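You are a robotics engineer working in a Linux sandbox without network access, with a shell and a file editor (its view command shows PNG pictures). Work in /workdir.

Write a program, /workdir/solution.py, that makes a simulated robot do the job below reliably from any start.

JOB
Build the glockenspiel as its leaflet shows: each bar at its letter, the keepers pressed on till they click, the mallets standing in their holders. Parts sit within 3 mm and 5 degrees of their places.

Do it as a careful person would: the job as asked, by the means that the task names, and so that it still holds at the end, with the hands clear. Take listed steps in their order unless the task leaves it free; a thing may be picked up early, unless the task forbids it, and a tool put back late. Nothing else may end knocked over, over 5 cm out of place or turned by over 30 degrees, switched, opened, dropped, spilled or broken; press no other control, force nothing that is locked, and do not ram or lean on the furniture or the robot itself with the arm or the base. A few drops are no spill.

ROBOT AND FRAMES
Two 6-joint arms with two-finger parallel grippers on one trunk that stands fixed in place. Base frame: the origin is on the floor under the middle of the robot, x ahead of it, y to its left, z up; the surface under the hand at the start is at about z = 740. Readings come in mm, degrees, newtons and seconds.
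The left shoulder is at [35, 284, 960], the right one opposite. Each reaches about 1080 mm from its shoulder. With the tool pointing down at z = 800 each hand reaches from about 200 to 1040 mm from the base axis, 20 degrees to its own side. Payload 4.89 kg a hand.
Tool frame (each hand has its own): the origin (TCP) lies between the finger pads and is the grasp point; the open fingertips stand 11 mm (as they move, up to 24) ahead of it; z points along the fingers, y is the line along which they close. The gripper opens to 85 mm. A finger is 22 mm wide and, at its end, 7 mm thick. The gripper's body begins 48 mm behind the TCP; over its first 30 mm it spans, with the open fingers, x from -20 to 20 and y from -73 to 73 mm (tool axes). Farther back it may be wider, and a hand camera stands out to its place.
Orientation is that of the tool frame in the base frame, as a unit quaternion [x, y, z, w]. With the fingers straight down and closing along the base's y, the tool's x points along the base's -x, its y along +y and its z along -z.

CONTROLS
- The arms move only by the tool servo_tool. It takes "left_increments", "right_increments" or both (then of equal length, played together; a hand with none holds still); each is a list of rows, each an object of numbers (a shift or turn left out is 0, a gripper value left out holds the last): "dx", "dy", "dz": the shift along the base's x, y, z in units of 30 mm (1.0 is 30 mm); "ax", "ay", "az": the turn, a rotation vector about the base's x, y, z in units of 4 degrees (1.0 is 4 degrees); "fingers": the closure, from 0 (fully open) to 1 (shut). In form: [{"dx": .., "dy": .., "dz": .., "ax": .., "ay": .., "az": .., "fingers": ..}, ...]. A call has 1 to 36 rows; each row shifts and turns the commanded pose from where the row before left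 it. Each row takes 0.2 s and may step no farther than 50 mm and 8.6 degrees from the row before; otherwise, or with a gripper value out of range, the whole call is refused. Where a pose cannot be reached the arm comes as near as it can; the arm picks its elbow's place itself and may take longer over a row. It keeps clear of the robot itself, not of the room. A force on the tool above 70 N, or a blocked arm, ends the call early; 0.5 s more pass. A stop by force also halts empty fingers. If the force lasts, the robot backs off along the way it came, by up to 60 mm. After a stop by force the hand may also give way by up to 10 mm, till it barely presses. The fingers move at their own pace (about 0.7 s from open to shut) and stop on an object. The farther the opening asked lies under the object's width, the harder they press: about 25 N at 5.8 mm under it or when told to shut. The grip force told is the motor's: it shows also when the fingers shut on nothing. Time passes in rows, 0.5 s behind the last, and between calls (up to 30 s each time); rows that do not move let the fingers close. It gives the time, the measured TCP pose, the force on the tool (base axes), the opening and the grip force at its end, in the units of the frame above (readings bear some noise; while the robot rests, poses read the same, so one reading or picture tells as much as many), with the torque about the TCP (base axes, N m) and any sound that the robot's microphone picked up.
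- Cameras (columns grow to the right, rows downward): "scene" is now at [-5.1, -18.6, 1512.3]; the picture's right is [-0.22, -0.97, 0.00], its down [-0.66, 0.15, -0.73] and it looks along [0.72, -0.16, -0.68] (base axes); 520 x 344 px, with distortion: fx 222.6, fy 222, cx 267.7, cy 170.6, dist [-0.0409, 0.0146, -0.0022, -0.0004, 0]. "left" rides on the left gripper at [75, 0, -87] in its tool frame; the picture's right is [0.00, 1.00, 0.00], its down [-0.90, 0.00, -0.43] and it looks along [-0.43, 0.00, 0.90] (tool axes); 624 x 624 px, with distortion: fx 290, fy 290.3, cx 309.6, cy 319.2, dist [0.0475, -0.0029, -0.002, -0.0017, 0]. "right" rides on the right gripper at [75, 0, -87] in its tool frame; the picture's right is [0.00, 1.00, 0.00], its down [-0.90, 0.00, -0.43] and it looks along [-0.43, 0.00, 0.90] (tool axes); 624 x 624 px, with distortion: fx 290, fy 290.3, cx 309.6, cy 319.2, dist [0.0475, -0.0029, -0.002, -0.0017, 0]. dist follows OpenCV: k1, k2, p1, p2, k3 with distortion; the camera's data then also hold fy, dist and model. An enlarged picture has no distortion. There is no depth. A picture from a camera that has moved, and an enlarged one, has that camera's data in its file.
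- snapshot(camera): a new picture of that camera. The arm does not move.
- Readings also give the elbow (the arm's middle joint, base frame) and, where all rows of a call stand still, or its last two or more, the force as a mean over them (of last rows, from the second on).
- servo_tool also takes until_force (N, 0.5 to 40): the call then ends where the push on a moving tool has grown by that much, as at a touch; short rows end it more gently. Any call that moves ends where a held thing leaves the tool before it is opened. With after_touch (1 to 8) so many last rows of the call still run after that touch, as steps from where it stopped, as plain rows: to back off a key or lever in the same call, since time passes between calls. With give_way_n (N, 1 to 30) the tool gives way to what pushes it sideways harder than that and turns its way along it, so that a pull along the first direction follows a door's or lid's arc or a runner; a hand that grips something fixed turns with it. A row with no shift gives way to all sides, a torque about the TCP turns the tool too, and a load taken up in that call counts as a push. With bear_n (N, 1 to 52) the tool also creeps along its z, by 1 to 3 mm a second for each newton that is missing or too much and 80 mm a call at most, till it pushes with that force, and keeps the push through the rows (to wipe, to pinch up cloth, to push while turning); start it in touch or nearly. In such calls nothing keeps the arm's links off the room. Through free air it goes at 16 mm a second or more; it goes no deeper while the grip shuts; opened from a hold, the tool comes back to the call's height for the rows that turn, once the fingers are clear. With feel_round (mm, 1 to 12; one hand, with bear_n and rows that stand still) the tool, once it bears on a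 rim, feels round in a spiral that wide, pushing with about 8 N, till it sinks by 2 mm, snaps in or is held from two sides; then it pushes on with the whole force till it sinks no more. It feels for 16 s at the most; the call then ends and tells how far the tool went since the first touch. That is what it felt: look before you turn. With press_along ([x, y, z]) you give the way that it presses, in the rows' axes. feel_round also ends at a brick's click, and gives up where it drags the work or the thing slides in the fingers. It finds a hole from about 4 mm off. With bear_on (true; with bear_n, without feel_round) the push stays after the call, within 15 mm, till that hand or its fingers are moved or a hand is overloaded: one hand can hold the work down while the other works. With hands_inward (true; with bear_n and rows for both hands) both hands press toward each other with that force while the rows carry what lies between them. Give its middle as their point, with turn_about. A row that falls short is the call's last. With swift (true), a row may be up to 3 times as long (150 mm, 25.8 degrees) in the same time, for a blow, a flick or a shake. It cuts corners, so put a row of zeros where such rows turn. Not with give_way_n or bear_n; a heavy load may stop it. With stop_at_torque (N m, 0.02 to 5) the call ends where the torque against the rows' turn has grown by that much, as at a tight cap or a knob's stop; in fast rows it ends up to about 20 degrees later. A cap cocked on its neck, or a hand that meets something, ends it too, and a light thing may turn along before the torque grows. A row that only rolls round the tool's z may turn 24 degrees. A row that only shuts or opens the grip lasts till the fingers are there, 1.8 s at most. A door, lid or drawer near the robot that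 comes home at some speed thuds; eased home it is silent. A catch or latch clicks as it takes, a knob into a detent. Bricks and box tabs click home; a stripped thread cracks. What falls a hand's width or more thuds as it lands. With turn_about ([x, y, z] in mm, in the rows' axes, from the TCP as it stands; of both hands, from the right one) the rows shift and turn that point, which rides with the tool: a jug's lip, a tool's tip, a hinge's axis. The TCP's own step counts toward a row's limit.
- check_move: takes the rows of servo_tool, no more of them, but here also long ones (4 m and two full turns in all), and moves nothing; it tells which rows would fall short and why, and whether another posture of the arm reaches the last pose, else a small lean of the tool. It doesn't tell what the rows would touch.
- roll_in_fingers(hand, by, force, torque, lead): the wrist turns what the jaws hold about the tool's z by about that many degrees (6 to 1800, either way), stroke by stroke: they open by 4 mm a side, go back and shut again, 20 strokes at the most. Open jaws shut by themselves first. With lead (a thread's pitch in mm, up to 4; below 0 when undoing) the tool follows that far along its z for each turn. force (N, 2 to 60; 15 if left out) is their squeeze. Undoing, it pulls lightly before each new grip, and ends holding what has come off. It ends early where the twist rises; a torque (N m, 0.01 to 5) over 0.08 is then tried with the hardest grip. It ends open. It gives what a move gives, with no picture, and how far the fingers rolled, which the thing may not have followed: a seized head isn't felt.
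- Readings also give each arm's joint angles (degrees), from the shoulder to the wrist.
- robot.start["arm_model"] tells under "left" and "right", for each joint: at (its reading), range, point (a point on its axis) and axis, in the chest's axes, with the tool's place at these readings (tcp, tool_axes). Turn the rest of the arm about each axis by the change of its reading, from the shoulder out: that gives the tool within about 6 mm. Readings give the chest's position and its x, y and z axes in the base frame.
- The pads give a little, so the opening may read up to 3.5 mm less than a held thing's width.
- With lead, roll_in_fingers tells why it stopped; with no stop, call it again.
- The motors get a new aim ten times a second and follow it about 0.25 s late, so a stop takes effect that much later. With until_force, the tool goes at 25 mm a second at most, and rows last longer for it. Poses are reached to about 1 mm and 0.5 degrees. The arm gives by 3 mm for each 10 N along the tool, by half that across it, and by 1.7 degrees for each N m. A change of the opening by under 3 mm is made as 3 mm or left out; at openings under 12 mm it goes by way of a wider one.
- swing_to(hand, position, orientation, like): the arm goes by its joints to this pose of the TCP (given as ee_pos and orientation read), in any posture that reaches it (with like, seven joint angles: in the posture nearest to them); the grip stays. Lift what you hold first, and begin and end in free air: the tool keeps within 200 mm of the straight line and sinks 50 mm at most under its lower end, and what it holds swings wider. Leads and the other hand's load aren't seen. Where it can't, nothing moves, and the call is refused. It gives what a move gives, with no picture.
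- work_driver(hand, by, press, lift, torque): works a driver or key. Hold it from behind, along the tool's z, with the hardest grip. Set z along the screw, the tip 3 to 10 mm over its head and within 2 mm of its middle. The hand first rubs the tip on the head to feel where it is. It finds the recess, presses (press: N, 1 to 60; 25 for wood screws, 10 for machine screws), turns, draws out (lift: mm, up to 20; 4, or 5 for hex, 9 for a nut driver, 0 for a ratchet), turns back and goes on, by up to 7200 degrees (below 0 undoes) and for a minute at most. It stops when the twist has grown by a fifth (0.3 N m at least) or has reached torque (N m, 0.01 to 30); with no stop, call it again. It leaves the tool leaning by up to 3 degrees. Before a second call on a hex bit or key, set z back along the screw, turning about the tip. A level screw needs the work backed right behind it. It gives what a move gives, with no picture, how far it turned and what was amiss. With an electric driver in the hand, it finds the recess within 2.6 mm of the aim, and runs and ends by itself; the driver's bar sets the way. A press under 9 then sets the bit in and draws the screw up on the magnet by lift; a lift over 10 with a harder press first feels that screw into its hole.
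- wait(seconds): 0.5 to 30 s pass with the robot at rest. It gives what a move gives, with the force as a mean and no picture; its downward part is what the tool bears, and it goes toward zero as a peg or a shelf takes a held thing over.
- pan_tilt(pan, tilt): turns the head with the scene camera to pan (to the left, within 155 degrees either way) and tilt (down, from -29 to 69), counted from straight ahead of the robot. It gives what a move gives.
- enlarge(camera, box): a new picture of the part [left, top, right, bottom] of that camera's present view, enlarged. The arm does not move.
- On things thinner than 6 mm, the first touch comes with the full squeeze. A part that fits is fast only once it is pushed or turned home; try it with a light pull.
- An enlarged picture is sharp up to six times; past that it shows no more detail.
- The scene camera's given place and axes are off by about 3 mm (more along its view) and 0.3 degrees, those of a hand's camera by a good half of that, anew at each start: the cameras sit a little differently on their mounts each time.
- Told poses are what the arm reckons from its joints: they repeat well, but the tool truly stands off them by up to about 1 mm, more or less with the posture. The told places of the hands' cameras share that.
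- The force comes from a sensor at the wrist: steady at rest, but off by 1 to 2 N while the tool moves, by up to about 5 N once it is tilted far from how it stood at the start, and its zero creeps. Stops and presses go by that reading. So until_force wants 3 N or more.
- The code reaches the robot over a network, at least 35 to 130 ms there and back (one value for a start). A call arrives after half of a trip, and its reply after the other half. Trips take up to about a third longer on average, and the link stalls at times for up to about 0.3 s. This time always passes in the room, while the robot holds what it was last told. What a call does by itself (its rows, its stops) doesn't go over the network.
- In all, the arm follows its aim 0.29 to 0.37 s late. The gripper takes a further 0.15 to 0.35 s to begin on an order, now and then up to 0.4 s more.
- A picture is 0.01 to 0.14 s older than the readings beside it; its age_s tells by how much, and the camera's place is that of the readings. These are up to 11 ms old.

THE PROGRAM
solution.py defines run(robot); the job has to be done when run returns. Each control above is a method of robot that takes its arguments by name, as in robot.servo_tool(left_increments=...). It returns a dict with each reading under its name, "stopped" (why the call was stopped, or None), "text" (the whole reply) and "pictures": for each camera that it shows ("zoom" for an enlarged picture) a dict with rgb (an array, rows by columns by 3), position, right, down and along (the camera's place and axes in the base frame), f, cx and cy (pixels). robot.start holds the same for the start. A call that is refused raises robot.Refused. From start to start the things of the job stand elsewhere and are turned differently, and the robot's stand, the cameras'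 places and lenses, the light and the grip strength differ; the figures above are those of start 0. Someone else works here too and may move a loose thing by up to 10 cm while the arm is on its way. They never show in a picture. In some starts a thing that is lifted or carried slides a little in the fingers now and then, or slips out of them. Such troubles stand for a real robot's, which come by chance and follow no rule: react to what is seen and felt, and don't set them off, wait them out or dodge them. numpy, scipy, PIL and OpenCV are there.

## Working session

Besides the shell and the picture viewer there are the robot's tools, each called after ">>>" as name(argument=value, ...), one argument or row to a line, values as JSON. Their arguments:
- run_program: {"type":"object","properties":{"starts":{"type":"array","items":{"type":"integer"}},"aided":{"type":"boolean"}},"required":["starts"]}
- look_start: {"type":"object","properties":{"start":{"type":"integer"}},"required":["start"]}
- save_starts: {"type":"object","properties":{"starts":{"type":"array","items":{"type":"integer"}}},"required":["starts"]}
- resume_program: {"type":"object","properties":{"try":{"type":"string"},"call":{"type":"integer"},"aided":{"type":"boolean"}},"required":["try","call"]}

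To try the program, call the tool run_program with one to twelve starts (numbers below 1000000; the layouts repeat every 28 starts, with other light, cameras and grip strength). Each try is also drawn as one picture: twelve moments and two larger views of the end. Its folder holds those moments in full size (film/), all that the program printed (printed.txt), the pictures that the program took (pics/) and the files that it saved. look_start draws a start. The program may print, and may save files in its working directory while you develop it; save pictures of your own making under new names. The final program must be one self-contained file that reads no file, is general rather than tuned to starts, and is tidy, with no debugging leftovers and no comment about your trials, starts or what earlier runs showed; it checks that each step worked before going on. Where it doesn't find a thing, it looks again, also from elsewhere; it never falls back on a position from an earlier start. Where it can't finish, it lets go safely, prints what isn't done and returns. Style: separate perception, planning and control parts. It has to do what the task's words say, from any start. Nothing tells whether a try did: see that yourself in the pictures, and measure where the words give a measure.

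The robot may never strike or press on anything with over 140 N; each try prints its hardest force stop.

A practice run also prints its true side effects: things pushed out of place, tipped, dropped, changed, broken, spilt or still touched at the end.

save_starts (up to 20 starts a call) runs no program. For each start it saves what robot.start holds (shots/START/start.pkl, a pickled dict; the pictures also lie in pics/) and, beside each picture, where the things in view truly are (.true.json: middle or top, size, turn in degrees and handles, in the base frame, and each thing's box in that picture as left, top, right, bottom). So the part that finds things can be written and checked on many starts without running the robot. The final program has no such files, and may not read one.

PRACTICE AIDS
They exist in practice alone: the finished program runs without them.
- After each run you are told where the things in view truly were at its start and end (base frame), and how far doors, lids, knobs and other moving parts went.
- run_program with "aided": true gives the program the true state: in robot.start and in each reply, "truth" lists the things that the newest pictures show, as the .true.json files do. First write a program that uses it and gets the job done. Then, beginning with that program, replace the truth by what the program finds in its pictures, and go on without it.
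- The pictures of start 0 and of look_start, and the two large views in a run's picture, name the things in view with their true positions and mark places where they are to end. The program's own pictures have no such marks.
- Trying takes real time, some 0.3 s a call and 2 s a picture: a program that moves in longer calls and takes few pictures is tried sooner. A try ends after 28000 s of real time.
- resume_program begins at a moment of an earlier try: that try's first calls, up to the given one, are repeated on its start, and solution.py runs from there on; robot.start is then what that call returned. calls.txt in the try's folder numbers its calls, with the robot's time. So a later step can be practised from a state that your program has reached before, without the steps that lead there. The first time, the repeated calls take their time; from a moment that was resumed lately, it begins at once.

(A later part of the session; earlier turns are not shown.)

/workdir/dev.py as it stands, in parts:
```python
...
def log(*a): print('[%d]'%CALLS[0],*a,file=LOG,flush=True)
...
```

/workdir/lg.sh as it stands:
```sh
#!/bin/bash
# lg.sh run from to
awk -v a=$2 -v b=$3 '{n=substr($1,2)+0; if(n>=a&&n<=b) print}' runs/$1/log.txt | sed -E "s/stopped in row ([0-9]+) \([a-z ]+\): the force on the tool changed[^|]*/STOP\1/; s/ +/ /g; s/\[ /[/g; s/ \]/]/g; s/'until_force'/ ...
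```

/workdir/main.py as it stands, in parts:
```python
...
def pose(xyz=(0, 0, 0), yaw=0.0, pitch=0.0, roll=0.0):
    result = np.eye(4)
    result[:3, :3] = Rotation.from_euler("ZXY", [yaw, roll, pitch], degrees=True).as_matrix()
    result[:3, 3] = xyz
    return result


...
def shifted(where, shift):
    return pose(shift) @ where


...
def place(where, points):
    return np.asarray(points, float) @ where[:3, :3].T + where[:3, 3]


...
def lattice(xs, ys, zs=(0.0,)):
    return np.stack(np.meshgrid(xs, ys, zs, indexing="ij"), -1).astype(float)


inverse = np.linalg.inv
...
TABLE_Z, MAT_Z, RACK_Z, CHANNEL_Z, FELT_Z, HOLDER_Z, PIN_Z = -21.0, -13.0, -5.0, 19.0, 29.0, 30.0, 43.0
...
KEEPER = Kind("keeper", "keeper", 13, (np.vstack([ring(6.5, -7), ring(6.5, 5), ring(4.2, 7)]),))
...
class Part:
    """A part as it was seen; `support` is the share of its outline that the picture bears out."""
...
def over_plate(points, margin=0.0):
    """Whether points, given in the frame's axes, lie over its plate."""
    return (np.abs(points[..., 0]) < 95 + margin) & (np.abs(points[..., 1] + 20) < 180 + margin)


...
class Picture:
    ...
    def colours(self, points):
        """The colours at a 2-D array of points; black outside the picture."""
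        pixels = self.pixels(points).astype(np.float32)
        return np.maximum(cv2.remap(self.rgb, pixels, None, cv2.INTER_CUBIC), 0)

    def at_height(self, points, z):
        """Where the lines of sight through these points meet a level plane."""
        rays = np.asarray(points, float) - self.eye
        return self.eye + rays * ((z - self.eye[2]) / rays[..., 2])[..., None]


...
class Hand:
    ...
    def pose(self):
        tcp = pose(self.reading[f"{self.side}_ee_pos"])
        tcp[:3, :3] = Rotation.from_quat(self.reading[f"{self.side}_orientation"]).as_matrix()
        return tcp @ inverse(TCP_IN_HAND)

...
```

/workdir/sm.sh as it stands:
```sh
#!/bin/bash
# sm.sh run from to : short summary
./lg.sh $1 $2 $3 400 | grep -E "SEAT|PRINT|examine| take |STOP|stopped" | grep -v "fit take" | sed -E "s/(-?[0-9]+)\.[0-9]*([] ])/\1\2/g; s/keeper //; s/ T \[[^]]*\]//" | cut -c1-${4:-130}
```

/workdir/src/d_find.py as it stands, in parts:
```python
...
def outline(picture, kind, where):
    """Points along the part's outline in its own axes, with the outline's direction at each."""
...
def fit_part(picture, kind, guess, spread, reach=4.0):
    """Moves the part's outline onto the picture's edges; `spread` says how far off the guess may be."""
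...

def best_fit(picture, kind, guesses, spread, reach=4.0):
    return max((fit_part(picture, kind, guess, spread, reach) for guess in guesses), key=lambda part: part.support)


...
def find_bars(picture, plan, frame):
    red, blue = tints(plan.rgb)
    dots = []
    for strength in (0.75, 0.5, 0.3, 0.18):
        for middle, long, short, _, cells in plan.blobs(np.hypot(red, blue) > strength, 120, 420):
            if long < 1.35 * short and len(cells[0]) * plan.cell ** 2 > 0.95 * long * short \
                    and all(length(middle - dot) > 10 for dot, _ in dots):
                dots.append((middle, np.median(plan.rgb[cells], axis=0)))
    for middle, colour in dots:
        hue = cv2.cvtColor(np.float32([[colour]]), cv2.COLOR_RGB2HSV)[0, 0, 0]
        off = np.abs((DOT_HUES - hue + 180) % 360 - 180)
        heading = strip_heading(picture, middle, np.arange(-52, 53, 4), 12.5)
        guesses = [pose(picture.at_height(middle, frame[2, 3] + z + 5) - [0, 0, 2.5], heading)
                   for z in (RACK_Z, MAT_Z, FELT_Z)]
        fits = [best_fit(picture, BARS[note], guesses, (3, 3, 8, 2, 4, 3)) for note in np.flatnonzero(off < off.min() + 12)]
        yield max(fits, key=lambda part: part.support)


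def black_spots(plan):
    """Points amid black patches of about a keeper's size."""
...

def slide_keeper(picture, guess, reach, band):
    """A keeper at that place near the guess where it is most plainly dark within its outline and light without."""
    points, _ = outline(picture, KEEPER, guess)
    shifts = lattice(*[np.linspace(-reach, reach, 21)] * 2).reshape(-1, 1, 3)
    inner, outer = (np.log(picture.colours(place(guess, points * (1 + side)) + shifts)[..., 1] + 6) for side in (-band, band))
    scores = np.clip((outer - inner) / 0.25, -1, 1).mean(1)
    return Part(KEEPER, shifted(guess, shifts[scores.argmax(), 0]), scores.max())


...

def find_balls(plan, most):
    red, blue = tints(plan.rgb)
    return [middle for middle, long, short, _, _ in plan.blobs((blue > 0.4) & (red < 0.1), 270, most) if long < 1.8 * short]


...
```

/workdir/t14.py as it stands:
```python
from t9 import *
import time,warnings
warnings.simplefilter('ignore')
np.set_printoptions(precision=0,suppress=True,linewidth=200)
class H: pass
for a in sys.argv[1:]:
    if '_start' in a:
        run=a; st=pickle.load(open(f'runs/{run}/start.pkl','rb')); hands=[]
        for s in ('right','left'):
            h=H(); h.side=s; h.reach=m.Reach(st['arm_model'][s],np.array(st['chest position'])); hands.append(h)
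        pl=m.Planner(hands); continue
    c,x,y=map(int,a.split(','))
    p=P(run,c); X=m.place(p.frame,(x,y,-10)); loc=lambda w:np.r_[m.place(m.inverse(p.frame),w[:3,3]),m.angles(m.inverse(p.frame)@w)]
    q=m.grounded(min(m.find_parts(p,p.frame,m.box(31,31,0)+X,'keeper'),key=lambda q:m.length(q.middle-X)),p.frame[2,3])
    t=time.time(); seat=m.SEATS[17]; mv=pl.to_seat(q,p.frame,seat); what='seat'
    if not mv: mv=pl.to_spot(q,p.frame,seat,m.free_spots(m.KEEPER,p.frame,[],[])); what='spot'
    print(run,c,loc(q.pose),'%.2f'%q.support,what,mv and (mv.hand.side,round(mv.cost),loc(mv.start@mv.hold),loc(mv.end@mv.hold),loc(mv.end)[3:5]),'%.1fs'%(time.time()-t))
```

```bash
cd /workdir && python3 - <<'E'
s=open('src/d_find.py').read()
i=s.index('def slide_keeper'); j=s.index('def find_balls')
new='''def slide_keeper(picture, guess):
    """A keeper at that place near the guess where it is most plainly dark within its outline and light without."""
    points, _ = outline(picture, KEEPER, guess)
    shifts = lattice(*[np.linspace(-6, 6, 21)] * 2).reshape(-1, 1, 3)
    inner, outer = (np.log(picture.colours(place(guess, points * scale) + shifts)[..., 1] + 6) for scale in (0.9, 1.1))
    scores = np.clip((outer - inner) / 0.25, -1, 1).mean(1)
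    return Part(KEEPER, shifted(guess, shifts[scores.argmax(), 0]), scores.max())


def lying_guesses(picture, middle):
    """Poses for a lying keeper; as its outline is nearly square, any of its four sides may be the top."""
    square = best_of(slide_keeper(picture, pose(middle, heading, 90)) for heading in range(0, 90, 15))
    return [slide_keeper(picture, square.pose @ pose(roll=turn)).pose for turn in (0, 90, 180, 270)] + \\
           [square.pose @ pose(roll=turn) for turn in (90, 180, 270)]


def find_keepers(picture, plan, frame):
    for point in black_spots(plan):
        on_frame = over_plate(place(inverse(frame), point), -10)
        levels = frame[2, 3] + np.array((0, FELT_Z + 5) if on_frame else (MAT_Z, TABLE_Z))
        middles = [picture.at_height(point, level + 7) for level in levels]
        guesses = [slide_keeper(picture, pose(middle)).pose for middle in middles]
        keeper = best_fit(picture, KEEPER, guesses, (2, 2, 2, 2, 2, 0.01), 2.0)
        if keeper.support < 0.85:
            guesses = [guess for middle in middles for guess in lying_guesses(picture, middle)]
            lying = best_fit(picture, KEEPER, guesses, (2, 2, 2, 10, 2, 0.01), 2.5)
            keeper = lying if lying.support > keeper.support + 0.05 else keeper
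        if keeper.support > (0.85 if on_frame else 0.6):
            yield keeper


'''
s=s[:i]+new+s[j:]
s=s.replace('''def best_fit(picture, kind, guesses, spread, reach=4.0):
    return max((fit_part(picture, kind, guess, spread, reach) for guess in guesses), key=lambda part: part.support)
''','''def best_of(parts):
    return max(parts, key=lambda part: part.support)


def best_fit(picture, kind, guesses, spread, reach=4.0):
    return best_of(fit_part(picture, kind, guess, spread, reach) for guess in guesses)
''').replace("yield max(fits, key=lambda part: part.support)","yield best_of(fits)")
open('src/d_find.py','w').write(s)
E
python3 mk.py e0.py; python3 t14.py 023_start5 534,-226,355 748,-226,355 968,-226,355 1020,-226,355 1178,-226,355 423,-219,-397 024_start5 349,-95,203 368,-158,60 382,-128,-97 024_start15 339,-231,357 488,-231,357 024_start27 410,-221,-402 020_start26 513,-235,-400 023_start2 335,-236,360 023_start11 475,-207,-409 024_start25 396,-218,-398 | sed -E 's/array//g; s/ +/ /g; s/\.,/,/g; s/\. / /g'
```

```text
023_start5 534 [-226 358 -14 90 90 0.] 0.92 spot ('left', 24, ([-226, 356, -13, 90, 35, 0.]), ([-131, 59, -6, 30, -35, 0.]), ([30, 20.])) 0.7s
023_start5 748 [-225 357 -14 90 90 0.] 0.92 spot ('left', 24, ([-225, 355, -13, 90, 35, 0.]), ([-131, 59, -6, 30, -35, 0.]), ([30, 20.])) 0.6s
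023_start5 968 [-225 357 -14 90 90 0.] 0.90 spot ('left', 24, ([-225, 355, -13, 90, 35, 0.]), ([-131, 59, -6, 30, -35, 0.]), ([30, 20.])) 0.6s
023_start5 1020 [-225 358 -14 90 90 0.] 0.91 spot ('left', 24, ([-225, 356, -13, 90, 35, 0.]), ([-131, 59, -6, 30, -35, 0.]), ([30, 20.])) 0.6s
023_start5 1178 [-225 356 -14 -90 90 -0.] 0.70 spot ('right', 47, ([-225, 358, -6, -90, 35, -0.]), ([-138, -96, -3, -30, -35, 0.]), ([-30, 20.])) 0.7s
023_start5 423 [-219 -396 -14 0 0 0.] 0.95 seat ('right', 14, ([-219, -392, -14, 90, -25, 0.]), ([ 33, -130, 41, 60, -25, 0.]), ([60, 0.])) 0.1s
024_start5 349 [ -96 204 -6 -114 90 0.] 0.81 spot ('left', 64, ([-96, 204, -10, -24, -0, -0.]), ([-160, 60, -10, -30, 0, 0.]), ([-120, 90.])) 0.5s
024_start5 368 [-159 61 -6 -88 90 0.] 0.86 spot ('right', 24, ([-159, 63, -5, -88, 35, 0.]), ([-131, -99, -6, -30, -35, 0.]), ([-30, 20.])) 0.7s
024_start5 382 [-128 -98 -6 -91 90 -0.] 0.83 spot ('right', 24, ([-128, -96, -5, -91, 35, -0.]), ([-131, -99, -6, -30, -35, 0.]), ([-30, 20.])) 0.6s
024_start15 339 [-233 360 -14 0 0 -0.] 0.91 seat ('right', 18, ([-233, 357, -13, -75, -15, -0.]), ([ 33, -135, 42, -45, -15, 0.]), ([-45, 0.])) 0.2s
024_start15 488 [-231 358 -14 0 0 -0.] 0.92 spot ('left', 18, ([-231, 354, -14, -90, -25, -0.]), ([-128, -23, -6, -60, -25, 0.]), ([-60, 0.])) 1.2s
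024_start27 410 [-221 -401 -14 -91 90 -0.] 0.91 spot ('right', 20, ([-221, -399, -13, -91, 35, -0.]), ([-131, -99, -6, -30, -35, 0.]), ([-30, 20.])) 0.5s
020_start26 513 [-235 -400 -14 -92 90 0.] 0.86 spot ('right', 24, ([-235, -398, -13, -92, 35, 0.]), ([-131, -99, -6, -30, -35, 0.]), ([-30, 20.])) 0.6s
023_start2 335 [-237 360 -15 91 90 -0.] 0.83 spot ('left', 20, ([-237, 358, -14, 91, 35, -0.]), ([-131, -101, -6, 31, -35, 0.]), ([31, 20.])) 0.6s
023_start11 475 [-206 -409 -14 -88 90 0.] 0.82 spot ('right', 24, ([-206, -407, -13, -88, 35, 0.]), ([-131, -99, -6, -28, -35, 0.]), ([-28, 20.])) 0.6s
024_start25 396 [-219 -398 -14 -1 0 -0.] 0.94 seat ('right', 14, ([-219, -394, -14, 89, -25, 0.]), ([ 33, -130, 41, 60, -25, 0.]), ([60, 0.])) 0.2s
```

```bash
cd /workdir && python3 - <<'E'
s=open('src/d_find.py').read()
i=s.index('def lying_guesses'); j=s.index('def find_balls')
new='''def fit_lying_keeper(picture, middle):
    """Seen from the side a keeper is nearly square, so each of the four sides is tried as its top."""
    keeper = best_of(slide_keeper(picture, pose(middle, heading, 90)) for heading in range(0, 90, 15))
    for reach in (2.5, 2.0):
        guesses = [keeper.pose @ pose(roll=turn) for turn in (0, 90, 180, 270)]
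        keeper = best_fit(picture, KEEPER, guesses, (2, 2, 2, 10, 2, 0.01), reach)
    return keeper


def find_keepers(picture, plan, frame):
    for point in black_spots(plan):
        on_frame = over_plate(place(inverse(frame), point), -10)
        levels = frame[2, 3] + np.array((0, FELT_Z + 5) if on_frame else (MAT_Z, TABLE_Z))
        middles = [picture.at_height(point, level + 7) for level in levels]
        guesses = [slide_keeper(picture, pose(middle)).pose for middle in middles]
        keeper = best_fit(picture, KEEPER, guesses, (2, 2, 2, 2, 2, 0.01), 2.0)
        if keeper.support < 0.85:
            lying = best_of(fit_lying_keeper(picture, middle) for middle in middles)
            keeper = lying if lying.support > keeper.support + 0.05 else keeper
        if keeper.support > (0.85 if on_frame else 0.6):
            yield keeper


'''
s=s[:i]+new+s[j:]
open('src/d_find.py','w').write(s)
E
python3 mk.py e0.py; python3 t14.py 023_start5 534,-226,355 748,-226,355 968,-226,355 1020,-226,355 1178,-226,355 024_start5 349,-95,203 368,-158,60 382,-128,-97 024_start27 410,-221,-402 020_start26 513,-235,-400 023_start2 335,-236,360 023_start11 475,-207,-409 | sed -E 's/array//g; s/ +/ /g; s/\.,/,/g; s/\. / /g' | cut -c1-50; python3 t11.py 023_start5 024_start5 | grep -E "L|pics"
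```

```text
023_start5 534 [-226 358 -14 90 90 0.] 0.92 spot (
023_start5 748 [-225 355 -14 -90 90 -0.] 0.76 spot
023_start5 968 [-225 357 -14 90 90 0.] 0.90 spot (
023_start5 1020 [-225 356 -14 -90 90 -0.] 0.75 spo
023_start5 1178 [-225 356 -14 -90 90 -0.] 0.70 spo
024_start5 349 [ -96 204 -6 -114 90 0.] 0.81 spot 
024_start5 368 [-159 61 -6 -88 90 0.] 0.86 spot ('
024_start5 382 [-128 -98 -6 -91 90 -0.] 0.83 spot 
024_start27 410 [-221 -401 -14 -91 90 -0.] 0.91 sp
020_start26 513 [-235 -400 -14 -92 90 0.] 0.86 spo
023_start2 335 [-237 360 -15 91 90 -0.] 0.83 spot 
023_start11 475 [-206 -409 -14 -88 90 0.] 0.82 spo
023_start5 281 pics 0.53s each
   [-226.  359.] 15 *534:z-14L0.92 *748:z-14L0.92 358:z-14S0.63 282:z-18L0.63 764:z-16L0.66
024_start5 22 pics 0.44s each
   [-225.  358.] 2 282:z-17L0.63 328:z-13L0.73
   [-96. 202.] 3 *349:z-6L0.81 322:z-12L0.83 329:z-11L0.88
   [-159.   61.] 1 *368:z-6L0.86
   [-128.  -98.] 5 *382:z-6L0.83 *410:z-6L0.84 *396:z-6L0.84 *424:z-6L0.85 *438:z-6L0.85
```

```bash
cd /workdir && python3 - <<'E'
s=open('src/d_find.py').read()
a=s[s.index('    for reach in (2.5, 2.0):'):s.index('    return keeper\n')]
s=s.replace(a,'''    for turns, shifts in (((0, 90), (0,)), ((0, 90, 180, 270), (-1.5, 0, 1.5))):
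        guesses = [keeper.pose @ pose(roll=turn) @ pose((0, 0, shift)) for turn in turns for shift in shifts]
        keeper = best_fit(picture, KEEPER, guesses, (2, 2, 2, 10, 2, 0.01), 2.0)
''')
open('src/d_find.py','w').write(s)
E
python3 mk.py e0.py; python3 t14.py 023_start5 534,-226,355 748,-226,355 968,-226,355 1020,-226,355 1178,-226,355 024_start5 349,-95,203 368,-158,60 382,-128,-97 024_start27 410,-221,-402 020_start26 513,-235,-400 023_start2 335,-236,360 023_start11 475,-207,-409 | sed -E 's/array//g; s/ +/ /g; s/\.,/,/g; s/\. / /g' | cut -c1-50; python3 t11.py 024_start5 024_start27 | grep -E "L|pics"
```

```text
023_start5 534 [-226 358 -14 90 90 0.] 0.92 spot (
023_start5 748 [-225 357 -14 90 90 0.] 0.92 spot (
023_start5 968 [-225 357 -14 90 90 0.] 0.90 spot (
023_start5 1020 [-225 358 -14 90 90 0.] 0.91 spot 
023_start5 1178 [-225 358 -14 90 90 0.] 0.89 spot 
024_start5 349 [ -96 204 -6 -114 90 0.] 0.81 spot 
024_start5 368 [-159 61 -6 -88 90 0.] 0.86 spot ('
024_start5 382 [-128 -98 -6 -91 90 -0.] 0.83 spot 
024_start27 410 [-221 -401 -14 -91 90 -0.] 0.91 sp
020_start26 513 [-235 -400 -14 -92 90 0.] 0.86 spo
023_start2 335 [-237 360 -15 91 90 -0.] 0.83 spot 
023_start11 475 [-206 -409 -14 -88 90 0.] 0.82 spo
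024_start5 22 pics 0.63s each
   [-225.  358.] 2 282:z-17L0.63 328:z-13L0.73
   [-96. 202.] 3 *349:z-6L0.81 322:z-12L0.83 329:z-8L0.87
   [-159.   61.] 1 *368:z-6L0.86
   [-128.  -98.] 5 *382:z-6L0.83 *410:z-6L0.84 *396:z-6L0.84 *424:z-6L0.85 *438:z-6L0.85
024_start27 29 pics 1.16s each
   [-221. -402.] 2 *410:z-14L0.91 367:z-16L0.88
```

>>> run_program(
  starts=[5,15,0,1,3,4,6,7],
  aided=true,
)

```text
start 5: the program ran to its end; ended at 403 s after 204 calls; force stops 0; side effects: none; picture: runs/025_start5/film.png
truly, at the start (base frame, mm): felt strip middle [813.0, -164.0, 753.0], turned -90.0 degrees; mallet middle [702.0, -143.0, 761.0], turned 0.0 degrees; felt strip middle [776.0, -164.0, 753.0], turned -90.0 degrees; mallet middle [737.0, -175.0, 761.0], turned 180.0 degrees; low c note bar middle [879.0, 123.0, 758.0], turned 0.0 degrees; d note bar middle [936.0, -451.0, 758.0], turned 0.0 degrees; e note bar middle [993.0, 123.0, 758.0], turned 0.0 degrees; f note bar middle [822.0, -451.0, 758.0], turned 0.0 degrees; g note bar middle [822.0, 123.0, 758.0], turned 0.0 degrees; a note bar middle [993.0, -451.0, 758.0], turned 0.0 degrees; b note bar middle [936.0, 123.0, 758.0], turned 0.0 degrees; high c note bar middle [879.0, -451.0, 758.0], turned 0.0 degrees; rubber keeper middle [752.0, 72.0, 755.0], turned 129.0 degrees; rubber keeper middle [769.0, -404.0, 755.0], turned 175.0 degrees; rubber keeper middle [709.0, 120.0, 755.0], turned -98.0 degrees; rubber keeper middle [718.0, -422.0, 755.0], turned -90.0 degrees
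truly, at the end (base frame, mm): felt strip middle [892.0, -146.0, 785.0], turned -87.0 degrees; mallet middle [702.0, -143.0, 761.0], turned 0.0 degrees; felt strip middle [990.0, -146.0, 785.0], turned -93.0 degrees; mallet middle [737.0, -175.0, 761.0], turned 180.0 degrees; low c note bar middle [941.0, -13.0, 792.0], turned 90.0 degrees; d note bar middle [940.0, -51.0, 792.0], turned -90.0 degrees; e note bar middle [831.0, -219.0, 750.0], turned 0.0 degrees; f note bar middle [822.0, -451.0, 758.0], turned 0.0 degrees; g note bar middle [822.0, 123.0, 758.0], turned 0.0 degrees; a note bar middle [993.0, -451.0, 758.0], turned 0.0 degrees; b note bar middle [936.0, 123.0, 758.0], turned 0.0 degrees; high c note bar middle [879.0, -451.0, 758.0], turned 0.0 degrees; rubber keeper middle [752.0, 72.0, 755.0], turned 129.0 degrees; rubber keeper middle [769.0, -404.0, 755.0], turned 175.0 degrees; rubber keeper middle [709.0, 120.0, 755.0], turned -98.0 degrees; rubber keeper middle [718.0, -422.0, 755.0], turned -90.0 degrees
E bar: a move was stopped: stopped in row 4 (left hand): the held thing left the tool; the commanded pose is now the measured one
E bar: the E bar is no longer where it was
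E bar: something is in the way of the fingers at the E bar
E bar: something is in the way of the fingers at the E bar
E bar: something is in the way of the fingers at the E bar
E bar: something is in the way of the fingers at the E bar
Stopped: the E bar could not be put in
Not done: E bar, F bar, G bar, A bar, B bar, high C bar, keeper of low C, keeper of D, keeper of E, keeper of F, keeper of G, keeper of A, keeper of B, keeper of high C, far mallet, near mallet

start 15: the program ran to its end; ended at 954 s after 539 calls; force stops 0; side effects: none; picture: runs/025_start15/film.png
truly, at the start (base frame, mm): felt strip middle [813.0, -214.0, 753.0], turned -90.0 degrees; mallet middle [702.0, -193.0, 761.0], turned 0.0 degrees; felt strip middle [776.0, -214.0, 753.0], turned -90.0 degrees; mallet middle [737.0, -225.0, 761.0], turned 180.0 degrees; low c note bar middle [879.0, 73.0, 758.0], turned 0.0 degrees; d note bar middle [936.0, -501.0, 758.0], turned 0.0 degrees; e note bar middle [993.0, 73.0, 758.0], turned 0.0 degrees; f note bar middle [822.0, -501.0, 758.0], turned 0.0 degrees; g note bar middle [822.0, 73.0, 758.0], turned 0.0 degrees; a note bar middle [993.0, -501.0, 758.0], turned 0.0 degrees; b note bar middle [936.0, 73.0, 758.0], turned 0.0 degrees; high c note bar middle [879.0, -501.0, 758.0], turned 0.0 degrees; rubber keeper middle [776.0, 19.0, 755.0], turned -76.0 degrees; rubber keeper middle [735.0, -411.0, 755.0], turned 87.0 degrees; rubber keeper middle [718.0, 44.0, 755.0], turned -90.0 degrees; rubber keeper middle [718.0, -472.0, 755.0], turned -90.0 degrees
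truly, at the end (base frame, mm): felt strip middle [892.0, -194.0, 785.0], turned -87.0 degrees; mallet middle [959.0, -378.0, 869.0], turned 15.0 degrees; felt strip middle [991.0, -195.0, 785.0], turned -93.0 degrees; mallet middle [912.0, -377.0, 869.0], turned 162.0 degrees; low c note bar middle [941.0, -61.0, 792.0], turned -90.0 degrees; d note bar middle [941.0, -99.0, 792.0], turned -90.0 degrees; e note bar middle [941.0, -137.0, 792.0], turned -90.0 degrees; f note bar middle [942.0, -175.0, 792.0], turned -90.0 degrees; g note bar middle [942.0, -215.0, 792.0], turned -90.0 degrees; a note bar middle [942.0, -251.0, 792.0], turned 90.0 degrees; b note bar middle [941.0, -289.0, 792.0], turned -90.0 degrees; high c note bar middle [941.0, -328.0, 792.0], turned -90.0 degrees; rubber keeper middle [981.0, -138.0, 802.0], turned -76.0 degrees; rubber keeper middle [983.0, -100.0, 802.0], turned -75.0 degrees; rubber keeper middle [985.0, -62.0, 802.0], turned -91.0 degrees; rubber keeper middle [980.0, -176.0, 802.0], turned -104.0 degrees
E bar: the E bar slipped out of the fingers
keeper of D: the keeper is no longer where it was
The glockenspiel is built.

start 0: the program ran to its end; ended at 808 s after 466 calls; force stops 0; side effects: none; picture: runs/025_start0/film.png
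truly, at the start (base frame, mm): felt strip middle [763.0, -264.0, 753.0], turned -90.0 degrees; mallet middle [652.0, -243.0, 761.0], turned 0.0 degrees; felt strip middle [726.0, -264.0, 753.0], turned -90.0 degrees; mallet middle [687.0, -275.0, 761.0], turned 180.0 degrees; low c note bar middle [829.0, 23.0, 758.0], turned 0.0 degrees; d note bar middle [886.0, -551.0, 758.0], turned 0.0 degrees; e note bar middle [943.0, 23.0, 758.0], turned 0.0 degrees; f note bar middle [772.0, -551.0, 758.0], turned 0.0 degrees; g note bar middle [772.0, 23.0, 758.0], turned 0.0 degrees; a note bar middle [943.0, -551.0, 758.0], turned 0.0 degrees; b note bar middle [886.0, 23.0, 758.0], turned 0.0 degrees; high c note bar middle [829.0, -551.0, 758.0], turned 0.0 degrees; rubber keeper middle [708.0, -49.0, 755.0], turned -90.0 degrees; rubber keeper middle [731.0, -452.0, 755.0], turned 2.0 degrees; rubber keeper middle [668.0, -6.0, 755.0], turned -90.0 degrees; rubber keeper middle [668.0, -522.0, 755.0], turned -90.0 degrees
truly, at the end (base frame, mm): felt strip middle [842.0, -244.0, 785.0], turned -87.0 degrees; mallet middle [910.0, -423.0, 869.0], turned 15.0 degrees; felt strip middle [939.0, -242.0, 785.0], turned -92.0 degrees; mallet middle [865.0, -424.0, 869.0], turned 165.0 degrees; low c note bar middle [890.0, -110.0, 792.0], turned -90.0 degrees; d note bar middle [889.0, -149.0, 792.0], turned 90.0 degrees; e note bar middle [889.0, -186.0, 792.0], turned -90.0 degrees; f note bar middle [890.0, -224.0, 792.0], turned -90.0 degrees; g note bar middle [889.0, -262.0, 792.0], turned -90.0 degrees; a note bar middle [890.0, -300.0, 792.0], turned -90.0 degrees; b note bar middle [891.0, -338.0, 792.0], turned -90.0 degrees; high c note bar middle [891.0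, -377.0, 792.0], turned -90.0 degrees; rubber keeper middle [931.0, -148.0, 802.0], turned -90.0 degrees; rubber keeper middle [929.0, -186.0, 802.0], turned -89.0 degrees; rubber keeper middle [934.0, -110.0, 802.0], turned 22.0 degrees; rubber keeper middle [928.0, -224.0, 802.0], turned -131.0 degrees
The glockenspiel is built.

start 1: the program ran to its end; ended at 839 s after 499 calls; force stops 0; side effects: none; picture: runs/025_start1/film.png
truly, at the start (base frame, mm): felt strip middle [763.0, -214.0, 753.0], turned -90.0 degrees; mallet middle [652.0, -193.0, 761.0], turned 0.0 degrees; felt strip middle [726.0, -214.0, 753.0], turned -90.0 degrees; mallet middle [687.0, -225.0, 761.0], turned -180.0 degrees; low c note bar middle [829.0, 73.0, 758.0], turned 0.0 degrees; d note bar middle [886.0, -501.0, 758.0], turned 0.0 degrees; e note bar middle [943.0, 73.0, 758.0], turned 0.0 degrees; f note bar middle [772.0, -501.0, 758.0], turned 0.0 degrees; g note bar middle [772.0, 73.0, 758.0], turned 0.0 degrees; a note bar middle [943.0, -501.0, 758.0], turned 0.0 degrees; b note bar middle [886.0, 73.0, 758.0], turned 0.0 degrees; high c note bar middle [829.0, -501.0, 758.0], turned 0.0 degrees; rubber keeper middle [699.0, -55.0, 755.0], turned 171.0 degrees; rubber keeper middle [691.0, -369.0, 755.0], turned 60.0 degrees; rubber keeper middle [668.0, 44.0, 755.0], turned -90.0 degrees; rubber keeper middle [651.0, -448.0, 755.0], turned 56.0 degrees
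truly, at the end (base frame, mm): felt strip middle [842.0, -195.0, 785.0], turned -87.0 degrees; mallet middle [910.0, -377.0, 869.0], turned 16.0 degrees; felt strip middle [941.0, -195.0, 785.0], turned -93.0 degrees; mallet middle [857.0, -376.0, 869.0], turned 163.0 degrees; low c note bar middle [891.0, -61.0, 792.0], turned -90.0 degrees; d note bar middle [891.0, -99.0, 792.0], turned 90.0 degrees; e note bar middle [891.0, -137.0, 792.0], turned -90.0 degrees; f note bar middle [891.0, -175.0, 792.0], turned 90.0 degrees; g note bar middle [891.0, -213.0, 792.0], turned 90.0 degrees; a note bar middle [891.0, -251.0, 792.0], turned 90.0 degrees; b note bar middle [891.0, -289.0, 792.0], turned -90.0 degrees; high c note bar middle [892.0, -328.0, 792.0], turned 90.0 degrees; rubber keeper middle [933.0, -100.0, 802.0], turned 169.0 degrees; rubber keeper middle [930.0, -176.0, 802.0], turned -90.0 degrees; rubber keeper middle [936.0, -62.0, 802.0], turned 174.0 degrees; rubber keeper middle [931.0, -138.0, 802.0], turned 6.0 degrees
The glockenspiel is built.

start 3: the program ran to its end; ended at 884 s after 497 calls; force stops 0; side effects: none; picture: runs/025_start3/film.png
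truly, at the start (base frame, mm): felt strip middle [763.0, -214.0, 753.0], turned -90.0 degrees; mallet middle [652.0, -193.0, 761.0], turned 0.0 degrees; felt strip middle [726.0, -214.0, 753.0], turned -90.0 degrees; mallet middle [687.0, -225.0, 761.0], turned 180.0 degrees; low c note bar middle [829.0, 73.0, 758.0], turned 0.0 degrees; d note bar middle [886.0, -501.0, 758.0], turned 0.0 degrees; e note bar middle [943.0, 73.0, 758.0], turned 0.0 degrees; f note bar middle [772.0, -501.0, 758.0], turned 0.0 degrees; g note bar middle [772.0, 73.0, 758.0], turned 0.0 degrees; a note bar middle [943.0, -501.0, 758.0], turned 0.0 degrees; b note bar middle [886.0, 73.0, 758.0], turned 0.0 degrees; high c note bar middle [829.0, -501.0, 758.0], turned 0.0 degrees; rubber keeper middle [690.0, 6.0, 755.0], turned 51.0 degrees; rubber keeper middle [699.0, -454.0, 755.0], turned -145.0 degrees; rubber keeper middle [668.0, 44.0, 755.0], turned -90.0 degrees; rubber keeper middle [668.0, -472.0, 755.0], turned -90.0 degrees
truly, at the end (base frame, mm): felt strip middle [842.0, -195.0, 785.0], turned -87.0 degrees; mallet middle [913.0, -376.0, 869.0], turned 16.0 degrees; felt strip middle [940.0, -196.0, 785.0], turned -93.0 degrees; mallet middle [865.0, -377.0, 869.0], turned 165.0 degrees; low c note bar middle [892.0, -62.0, 792.0], turned -90.0 degrees; d note bar middle [891.0, -100.0, 792.0], turned 90.0 degrees; e note bar middle [892.0, -138.0, 792.0], turned -90.0 degrees; f note bar middle [892.0, -177.0, 792.0], turned 89.0 degrees; g note bar middle [892.0, -214.0, 792.0], turned 91.0 degrees; a note bar middle [891.0, -252.0, 792.0], turned 90.0 degrees; b note bar middle [891.0, -290.0, 792.0], turned -90.0 degrees; high c note bar middle [891.0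, -329.0, 792.0], turned 90.0 degrees; rubber keeper middle [933.0, -100.0, 802.0], turned 54.0 degrees; rubber keeper middle [929.0, -176.0, 802.0], turned -90.0 degrees; rubber keeper middle [935.0, -62.0, 802.0], turned -11.0 degrees; rubber keeper middle [931.0, -138.0, 802.0], turned -91.0 degrees
The glockenspiel is built.

start 4: the program ran to its end; ended at 1059 s after 612 calls; force stops 0; side effects: none; picture: runs/025_start4/film.png
truly, at the start (base frame, mm): felt strip middle [763.0, -264.0, 753.0], turned -90.0 degrees; mallet middle [652.0, -243.0, 761.0], turned 0.0 degrees; felt strip middle [726.0, -264.0, 753.0], turned -90.0 degrees; mallet middle [687.0, -275.0, 761.0], turned 180.0 degrees; low c note bar middle [829.0, 23.0, 758.0], turned 0.0 degrees; d note bar middle [886.0, -551.0, 758.0], turned 0.0 degrees; e note bar middle [943.0, 23.0, 758.0], turned 0.0 degrees; f note bar middle [772.0, -551.0, 758.0], turned 0.0 degrees; g note bar middle [772.0, 23.0, 758.0], turned 0.0 degrees; a note bar middle [943.0, -551.0, 758.0], turned 0.0 degrees; b note bar middle [886.0, 23.0, 758.0], turned 0.0 degrees; high c note bar middle [829.0, -551.0, 758.0], turned 0.0 degrees; rubber keeper middle [699.0, -132.0, 755.0], turned 62.0 degrees; rubber keeper middle [703.0, -445.0, 755.0], turned -70.0 degrees; rubber keeper middle [668.0, -6.0, 755.0], turned -90.0 degrees; rubber keeper middle [653.0, -549.0, 755.0], turned 36.0 degrees
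truly, at the end (base frame, mm): felt strip middle [841.0, -243.0, 785.0], turned 93.0 degrees; mallet middle [913.0, -425.0, 869.0], turned 16.0 degrees; felt strip middle [939.0, -244.0, 785.0], turned -92.0 degrees; mallet middle [859.0, -424.0, 869.0], turned 166.0 degrees; low c note bar middle [890.0, -110.0, 792.0], turned -90.0 degrees; d note bar middle [889.0, -149.0, 792.0], turned -90.0 degrees; e note bar middle [889.0, -187.0, 792.0], turned -90.0 degrees; f note bar middle [890.0, -224.0, 792.0], turned -90.0 degrees; g note bar middle [890.0, -262.0, 792.0], turned -90.0 degrees; a note bar middle [890.0, -300.0, 792.0], turned -90.0 degrees; b note bar middle [890.0, -338.0, 792.0], turned -90.0 degrees; high c note bar middle [890.0, -377.0, 792.0], turned -90.0 degrees; rubber keeper middle [929.0, -186.0, 802.0], turned 66.0 degrees; rubber keeper middle [931.0, -148.0, 802.0], turned -90.0 degrees; rubber keeper middle [933.0, -110.0, 802.0], turned 12.0 degrees; rubber keeper middle [928.0, -224.0, 802.0], turned -67.0 degrees
near felt strip: it does not go in
The glockenspiel is built.

start 6: the program ran to its end; ended at 867 s after 489 calls; force stops 0; side effects: none; picture: runs/025_start6/film.png
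truly, at the start (base frame, mm): felt strip middle [763.0, -164.0, 753.0], turned -90.0 degrees; mallet middle [652.0, -143.0, 761.0], turned 0.0 degrees; felt strip middle [726.0, -164.0, 753.0], turned -90.0 degrees; mallet middle [687.0, -175.0, 761.0], turned 180.0 degrees; low c note bar middle [829.0, 123.0, 758.0], turned 0.0 degrees; d note bar middle [886.0, -451.0, 758.0], turned 0.0 degrees; e note bar middle [943.0, 123.0, 758.0], turned 0.0 degrees; f note bar middle [772.0, -451.0, 758.0], turned 0.0 degrees; g note bar middle [772.0, 123.0, 758.0], turned 0.0 degrees; a note bar middle [943.0, -451.0, 758.0], turned 0.0 degrees; b note bar middle [886.0, 123.0, 758.0], turned 0.0 degrees; high c note bar middle [829.0, -451.0, 758.0], turned 0.0 degrees; rubber keeper middle [720.0, 46.0, 755.0], turned -48.0 degrees; rubber keeper middle [715.0, -395.0, 755.0], turned -66.0 degrees; rubber keeper middle [681.0, 71.0, 755.0], turned -7.0 degrees; rubber keeper middle [668.0, -422.0, 755.0], turned -90.0 degrees
truly, at the end (base frame, mm): felt strip middle [840.0, -143.0, 785.0], turned -88.0 degrees; mallet middle [908.0, -326.0, 869.0], turned 14.0 degrees; felt strip middle [939.0, -145.0, 785.0], turned -94.0 degrees; mallet middle [858.0, -327.0, 869.0], turned 165.0 degrees; low c note bar middle [890.0, -10.0, 792.0], turned -91.0 degrees; d note bar middle [890.0, -48.0, 792.0], turned 89.0 degrees; e note bar middle [890.0, -86.0, 792.0], turned 89.0 degrees; f note bar middle [890.0, -124.0, 792.0], turned 89.0 degrees; g note bar middle [888.0, -162.0, 792.0], turned 89.0 degrees; a note bar middle [887.0, -202.0, 792.0], turned 89.0 degrees; b note bar middle [887.0, -238.0, 792.0], turned -91.0 degrees; high c note bar middle [887.0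, -277.0, 792.0], turned 89.0 degrees; rubber keeper middle [932.0, -50.0, 802.0], turned -49.0 degrees; rubber keeper middle [929.0, -88.0, 802.0], turned -19.0 degrees; rubber keeper middle [935.0, -12.0, 802.0], turned -115.0 degrees; rubber keeper middle [927.0, -126.0, 802.0], turned -90.0 degrees
The glockenspiel is built.

start 7: the program ran to its end; ended at 516 s after 274 calls; force stops 0; side effects: none; picture: runs/025_start7/film.png
truly, at the start (base frame, mm): felt strip middle [763.0, -214.0, 753.0], turned -90.0 degrees; mallet middle [652.0, -193.0, 761.0], turned 0.0 degrees; felt strip middle [726.0, -214.0, 753.0], turned -90.0 degrees; mallet middle [687.0, -225.0, 761.0], turned 180.0 degrees; low c note bar middle [829.0, 73.0, 758.0], turned 0.0 degrees; d note bar middle [886.0, -501.0, 758.0], turned 0.0 degrees; e note bar middle [943.0, 73.0, 758.0], turned 0.0 degrees; f note bar middle [772.0, -501.0, 758.0], turned 0.0 degrees; g note bar middle [772.0, 73.0, 758.0], turned 0.0 degrees; a note bar middle [943.0, -501.0, 758.0], turned 0.0 degrees; b note bar middle [886.0, 73.0, 758.0], turned 0.0 degrees; high c note bar middle [829.0, -501.0, 758.0], turned 0.0 degrees; rubber keeper middle [699.0, -41.0, 755.0], turned -23.0 degrees; rubber keeper middle [702.0, -450.0, 755.0], turned -122.0 degrees; rubber keeper middle [668.0, 44.0, 755.0], turned -90.0 degrees; rubber keeper middle [649.0, -495.0, 755.0], turned 78.0 degrees
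truly, at the end (base frame, mm): felt strip middle [842.0, -196.0, 785.0], turned -87.0 degrees; mallet middle [652.0, -193.0, 761.0], turned 0.0 degrees; felt strip middle [940.0, -196.0, 785.0], turned -93.0 degrees; mallet middle [687.0, -225.0, 761.0], turned 180.0 degrees; low c note bar middle [831.0, 73.0, 758.0], turned 0.0 degrees; d note bar middle [886.0, -501.0, 758.0], turned 0.0 degrees; e note bar middle [943.0, 73.0, 758.0], turned 0.0 degrees; f note bar middle [772.0, -501.0, 758.0], turned 0.0 degrees; g note bar middle [772.0, 73.0, 758.0], turned 0.0 degrees; a note bar middle [943.0, -501.0, 758.0], turned 0.0 degrees; b note bar middle [886.0, 73.0, 758.0], turned 0.0 degrees; high c note bar middle [829.0, -501.0, 758.0], turned 0.0 degrees; rubber keeper middle [699.0, -41.0, 755.0], turned -23.0 degrees; rubber keeper middle [668.0, 44.0, 755.0], turned -90.0 degrees; rubber keeper middle [712.0, 111.0, 755.0], turned -135.0 degrees; rubber keeper middle [668.0, 130.0, 755.0], turned -90.0 degrees
low C bar: the frame's letters do not show
low C bar: the frame's letters do not show
low C bar: the frame's letters do not show
low C bar: the frame's letters do not show
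low C bar: the frame's letters do not show
low C bar: the frame's letters do not show
low C bar: the frame's letters do not show
Stopped: the low C bar could not be put in
Not done: low C bar, D bar, E bar, F bar, G bar, A bar, B bar, high C bar, keeper of low C, keeper of D, keeper of E, keeper of F, keeper of G, keeper of A, keeper of B, keeper of high C, far mallet, near mallet
```

```bash
cd /workdir; ./sm.sh 025_start5 110 204 | head -30; ./lg.sh 025_start7 0 100 150 | grep -E "cal|SEAT|track|PRINT| take" | head -24
```

```text
[117] SEAT E bar t 219.3
[120] examine E bar [51 267 -1] s0 -> [51 268 -2 90 0 -0]
[120] take left cost 53 [51 268 -5 -89 -20 10] -> [-130 -20 -13 -90 -20 10]
[129] l 14 {} [41 251 61 -89 -20 10] F [0 0 -0] gap 0 22 stopped in row 4 (left hand): the held thing left the tool; the commanded
[129] PRINT E bar: a move was stopped: stopped in row 4 (left hand): the held thing left the tool; the commanded pose is now the m
[139] examine E bar [55 268 -1] s0 -> [55 268 -2 88 0 0]
[139] take left cost 67 [55 268 -3 -91 -25 13] -> [-130 -20 -11 -90 -25 13]
[151] l 13 {uf: 3} [-129 -19 -3 -90 -24 12] F [1 -0 0] gap 25 27 STOP9
[156] examine E bar [-130 -20 -10] s1 -> [-129 -18 -10 89 0 -0]
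[156] take right cost 19 [-129 -18 -10 89 -10 -0] -> [-0 57 31 -0 -10 0]
[158] PRINT E bar: the E bar is no longer where it was
[164] examine E bar [-109 -72 -10] s0 -> [-109 -73 -10 90 0 -0]
[164] take right cost 33 [-109 -73 -10 -89 -10 0] -> [0 57 30 -0 -10 0]
[168] r 16 {uf: 5} [-108 -72 -5 -89 -10 0] F [-0 -0 1] gap 32 0 STOP16
[168] PRINT E bar: something is in the way of the fingers at the E bar
[174] examine E bar [-110 -73 -7] s0 -> [-109 -72 -10 90 -0 -0]
[174] take right cost 37 [-109 -72 -10 90 -10 -0] -> [0 57 31 -0 -10 0]
[179] r 16 {uf: 5} [-109 -73 -6 90 -9 0] F [0 0 1] gap 32 0 STOP16
[179] PRINT E bar: something is in the way of the fingers at the E bar
[185] examine E bar [-109 -73 -10] s0 -> [-109 -73 -10 90 0 -0]
[185] take right cost 74 [-109 -73 -10 -89 -10 0] -> [0 57 31 -0 -10 0]
[190] r 16 {uf: 5} [-108 -72 -6 -89 -9 0] F [-0 -0 1] gap 32 0 STOP16
[190] PRINT E bar: something is in the way of the fingers at the E bar
[196] examine E bar [-110 -73 -8] s0 -> [-109 -73 -10 90 0 -0]
[196] take right cost 76 [-109 -73 -10 90 -10 -0] -> [-0 57 31 -0 -10 0]
[201] r 15 {uf: 5} [-109 -74 -5 90 -9 0] F [0 0 1] gap 32 0 STOP15
[201] PRINT E bar: something is in the way of the fingers at the E bar
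[203] PRINT Stopped: the E bar could not be put in
[204] PRINT Not done: E bar, F bar, G bar, A bar, B bar, high C bar, of low C, keeper of D, keeper of E, keeper of F, keeper of G,
[15] cal left [0.9 0.6 3.4 -0.0 0.0 0.0] [1.0 0.9 1.0] [889.8 -195.3 760.1 0.2 0. 0.]
[26] cal right [-0.9 -0.5 0.2 0.0 -0.0 -0.0] [0.9 0.9 0.9] [891.0 -194.7 760.5 0.0 0. 0.]
[26] SEAT far felt strip t 64.0
[30] take right cost 9 [-164.6 -18.7 -7.5 -89.9 -0. -0.] -> [48.9 0. 24.9 -92.7 0. 5.]
[32] fit take felt strip s0.6 [-164.6 -18.7 -7.7 -89.9 -0.0 0.] d [0. 0.0 0.3 0. -0.0 0.0] off 0.3
[38] track False [891.0 -194.7 760.5 0.0]
[40] track True [891.1 -194.6 760.5 -0.0]
[50] track True [890.9 -195.2 760.8 -0.]
[51] SEAT near felt strip t 101.8
[53] take right cost 4 [-127.9 -18.1 -7.5 -89.9 -0. -0.] -> [-49. 0. 24.5 -87.2 0. 0.]
[55] fit take felt strip s0.6 [-127.7 -18.1 -7.8 -89.9 -0. -0.] d [0. 0.2 0.2 -0. -0. 0.0] off 0.3
[62] track True [891.0 -194.7 760.5 -0.0]
[70] track True [890.8 -194.9 760.6 0.0]
[71] SEAT low C bar t 133.1
[76] take right cost 8 [-62.9 266.9 -6.8 90.3 -10. -0.] -> [-0. 133. 27.5 -0. -10. 0.]
[79] fit take low C bar s0.7 [-61.6 268.6 -2.9 90.0 0.0 -0.] d [1.7 -1.2 -0.1 -0. 0.0 -0.2] off 2.0
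[88] track False [890.8 -194.9 760.6 0.0]
[90] track False [890.8 -194.9 760.6 0.0]
[92] track False [890.8 -194.9 760.6 0.0]
[94] track False [890.8 -194.9 760.6 0.0]
[94] PRINT low C bar: the frame's letters do not show
```

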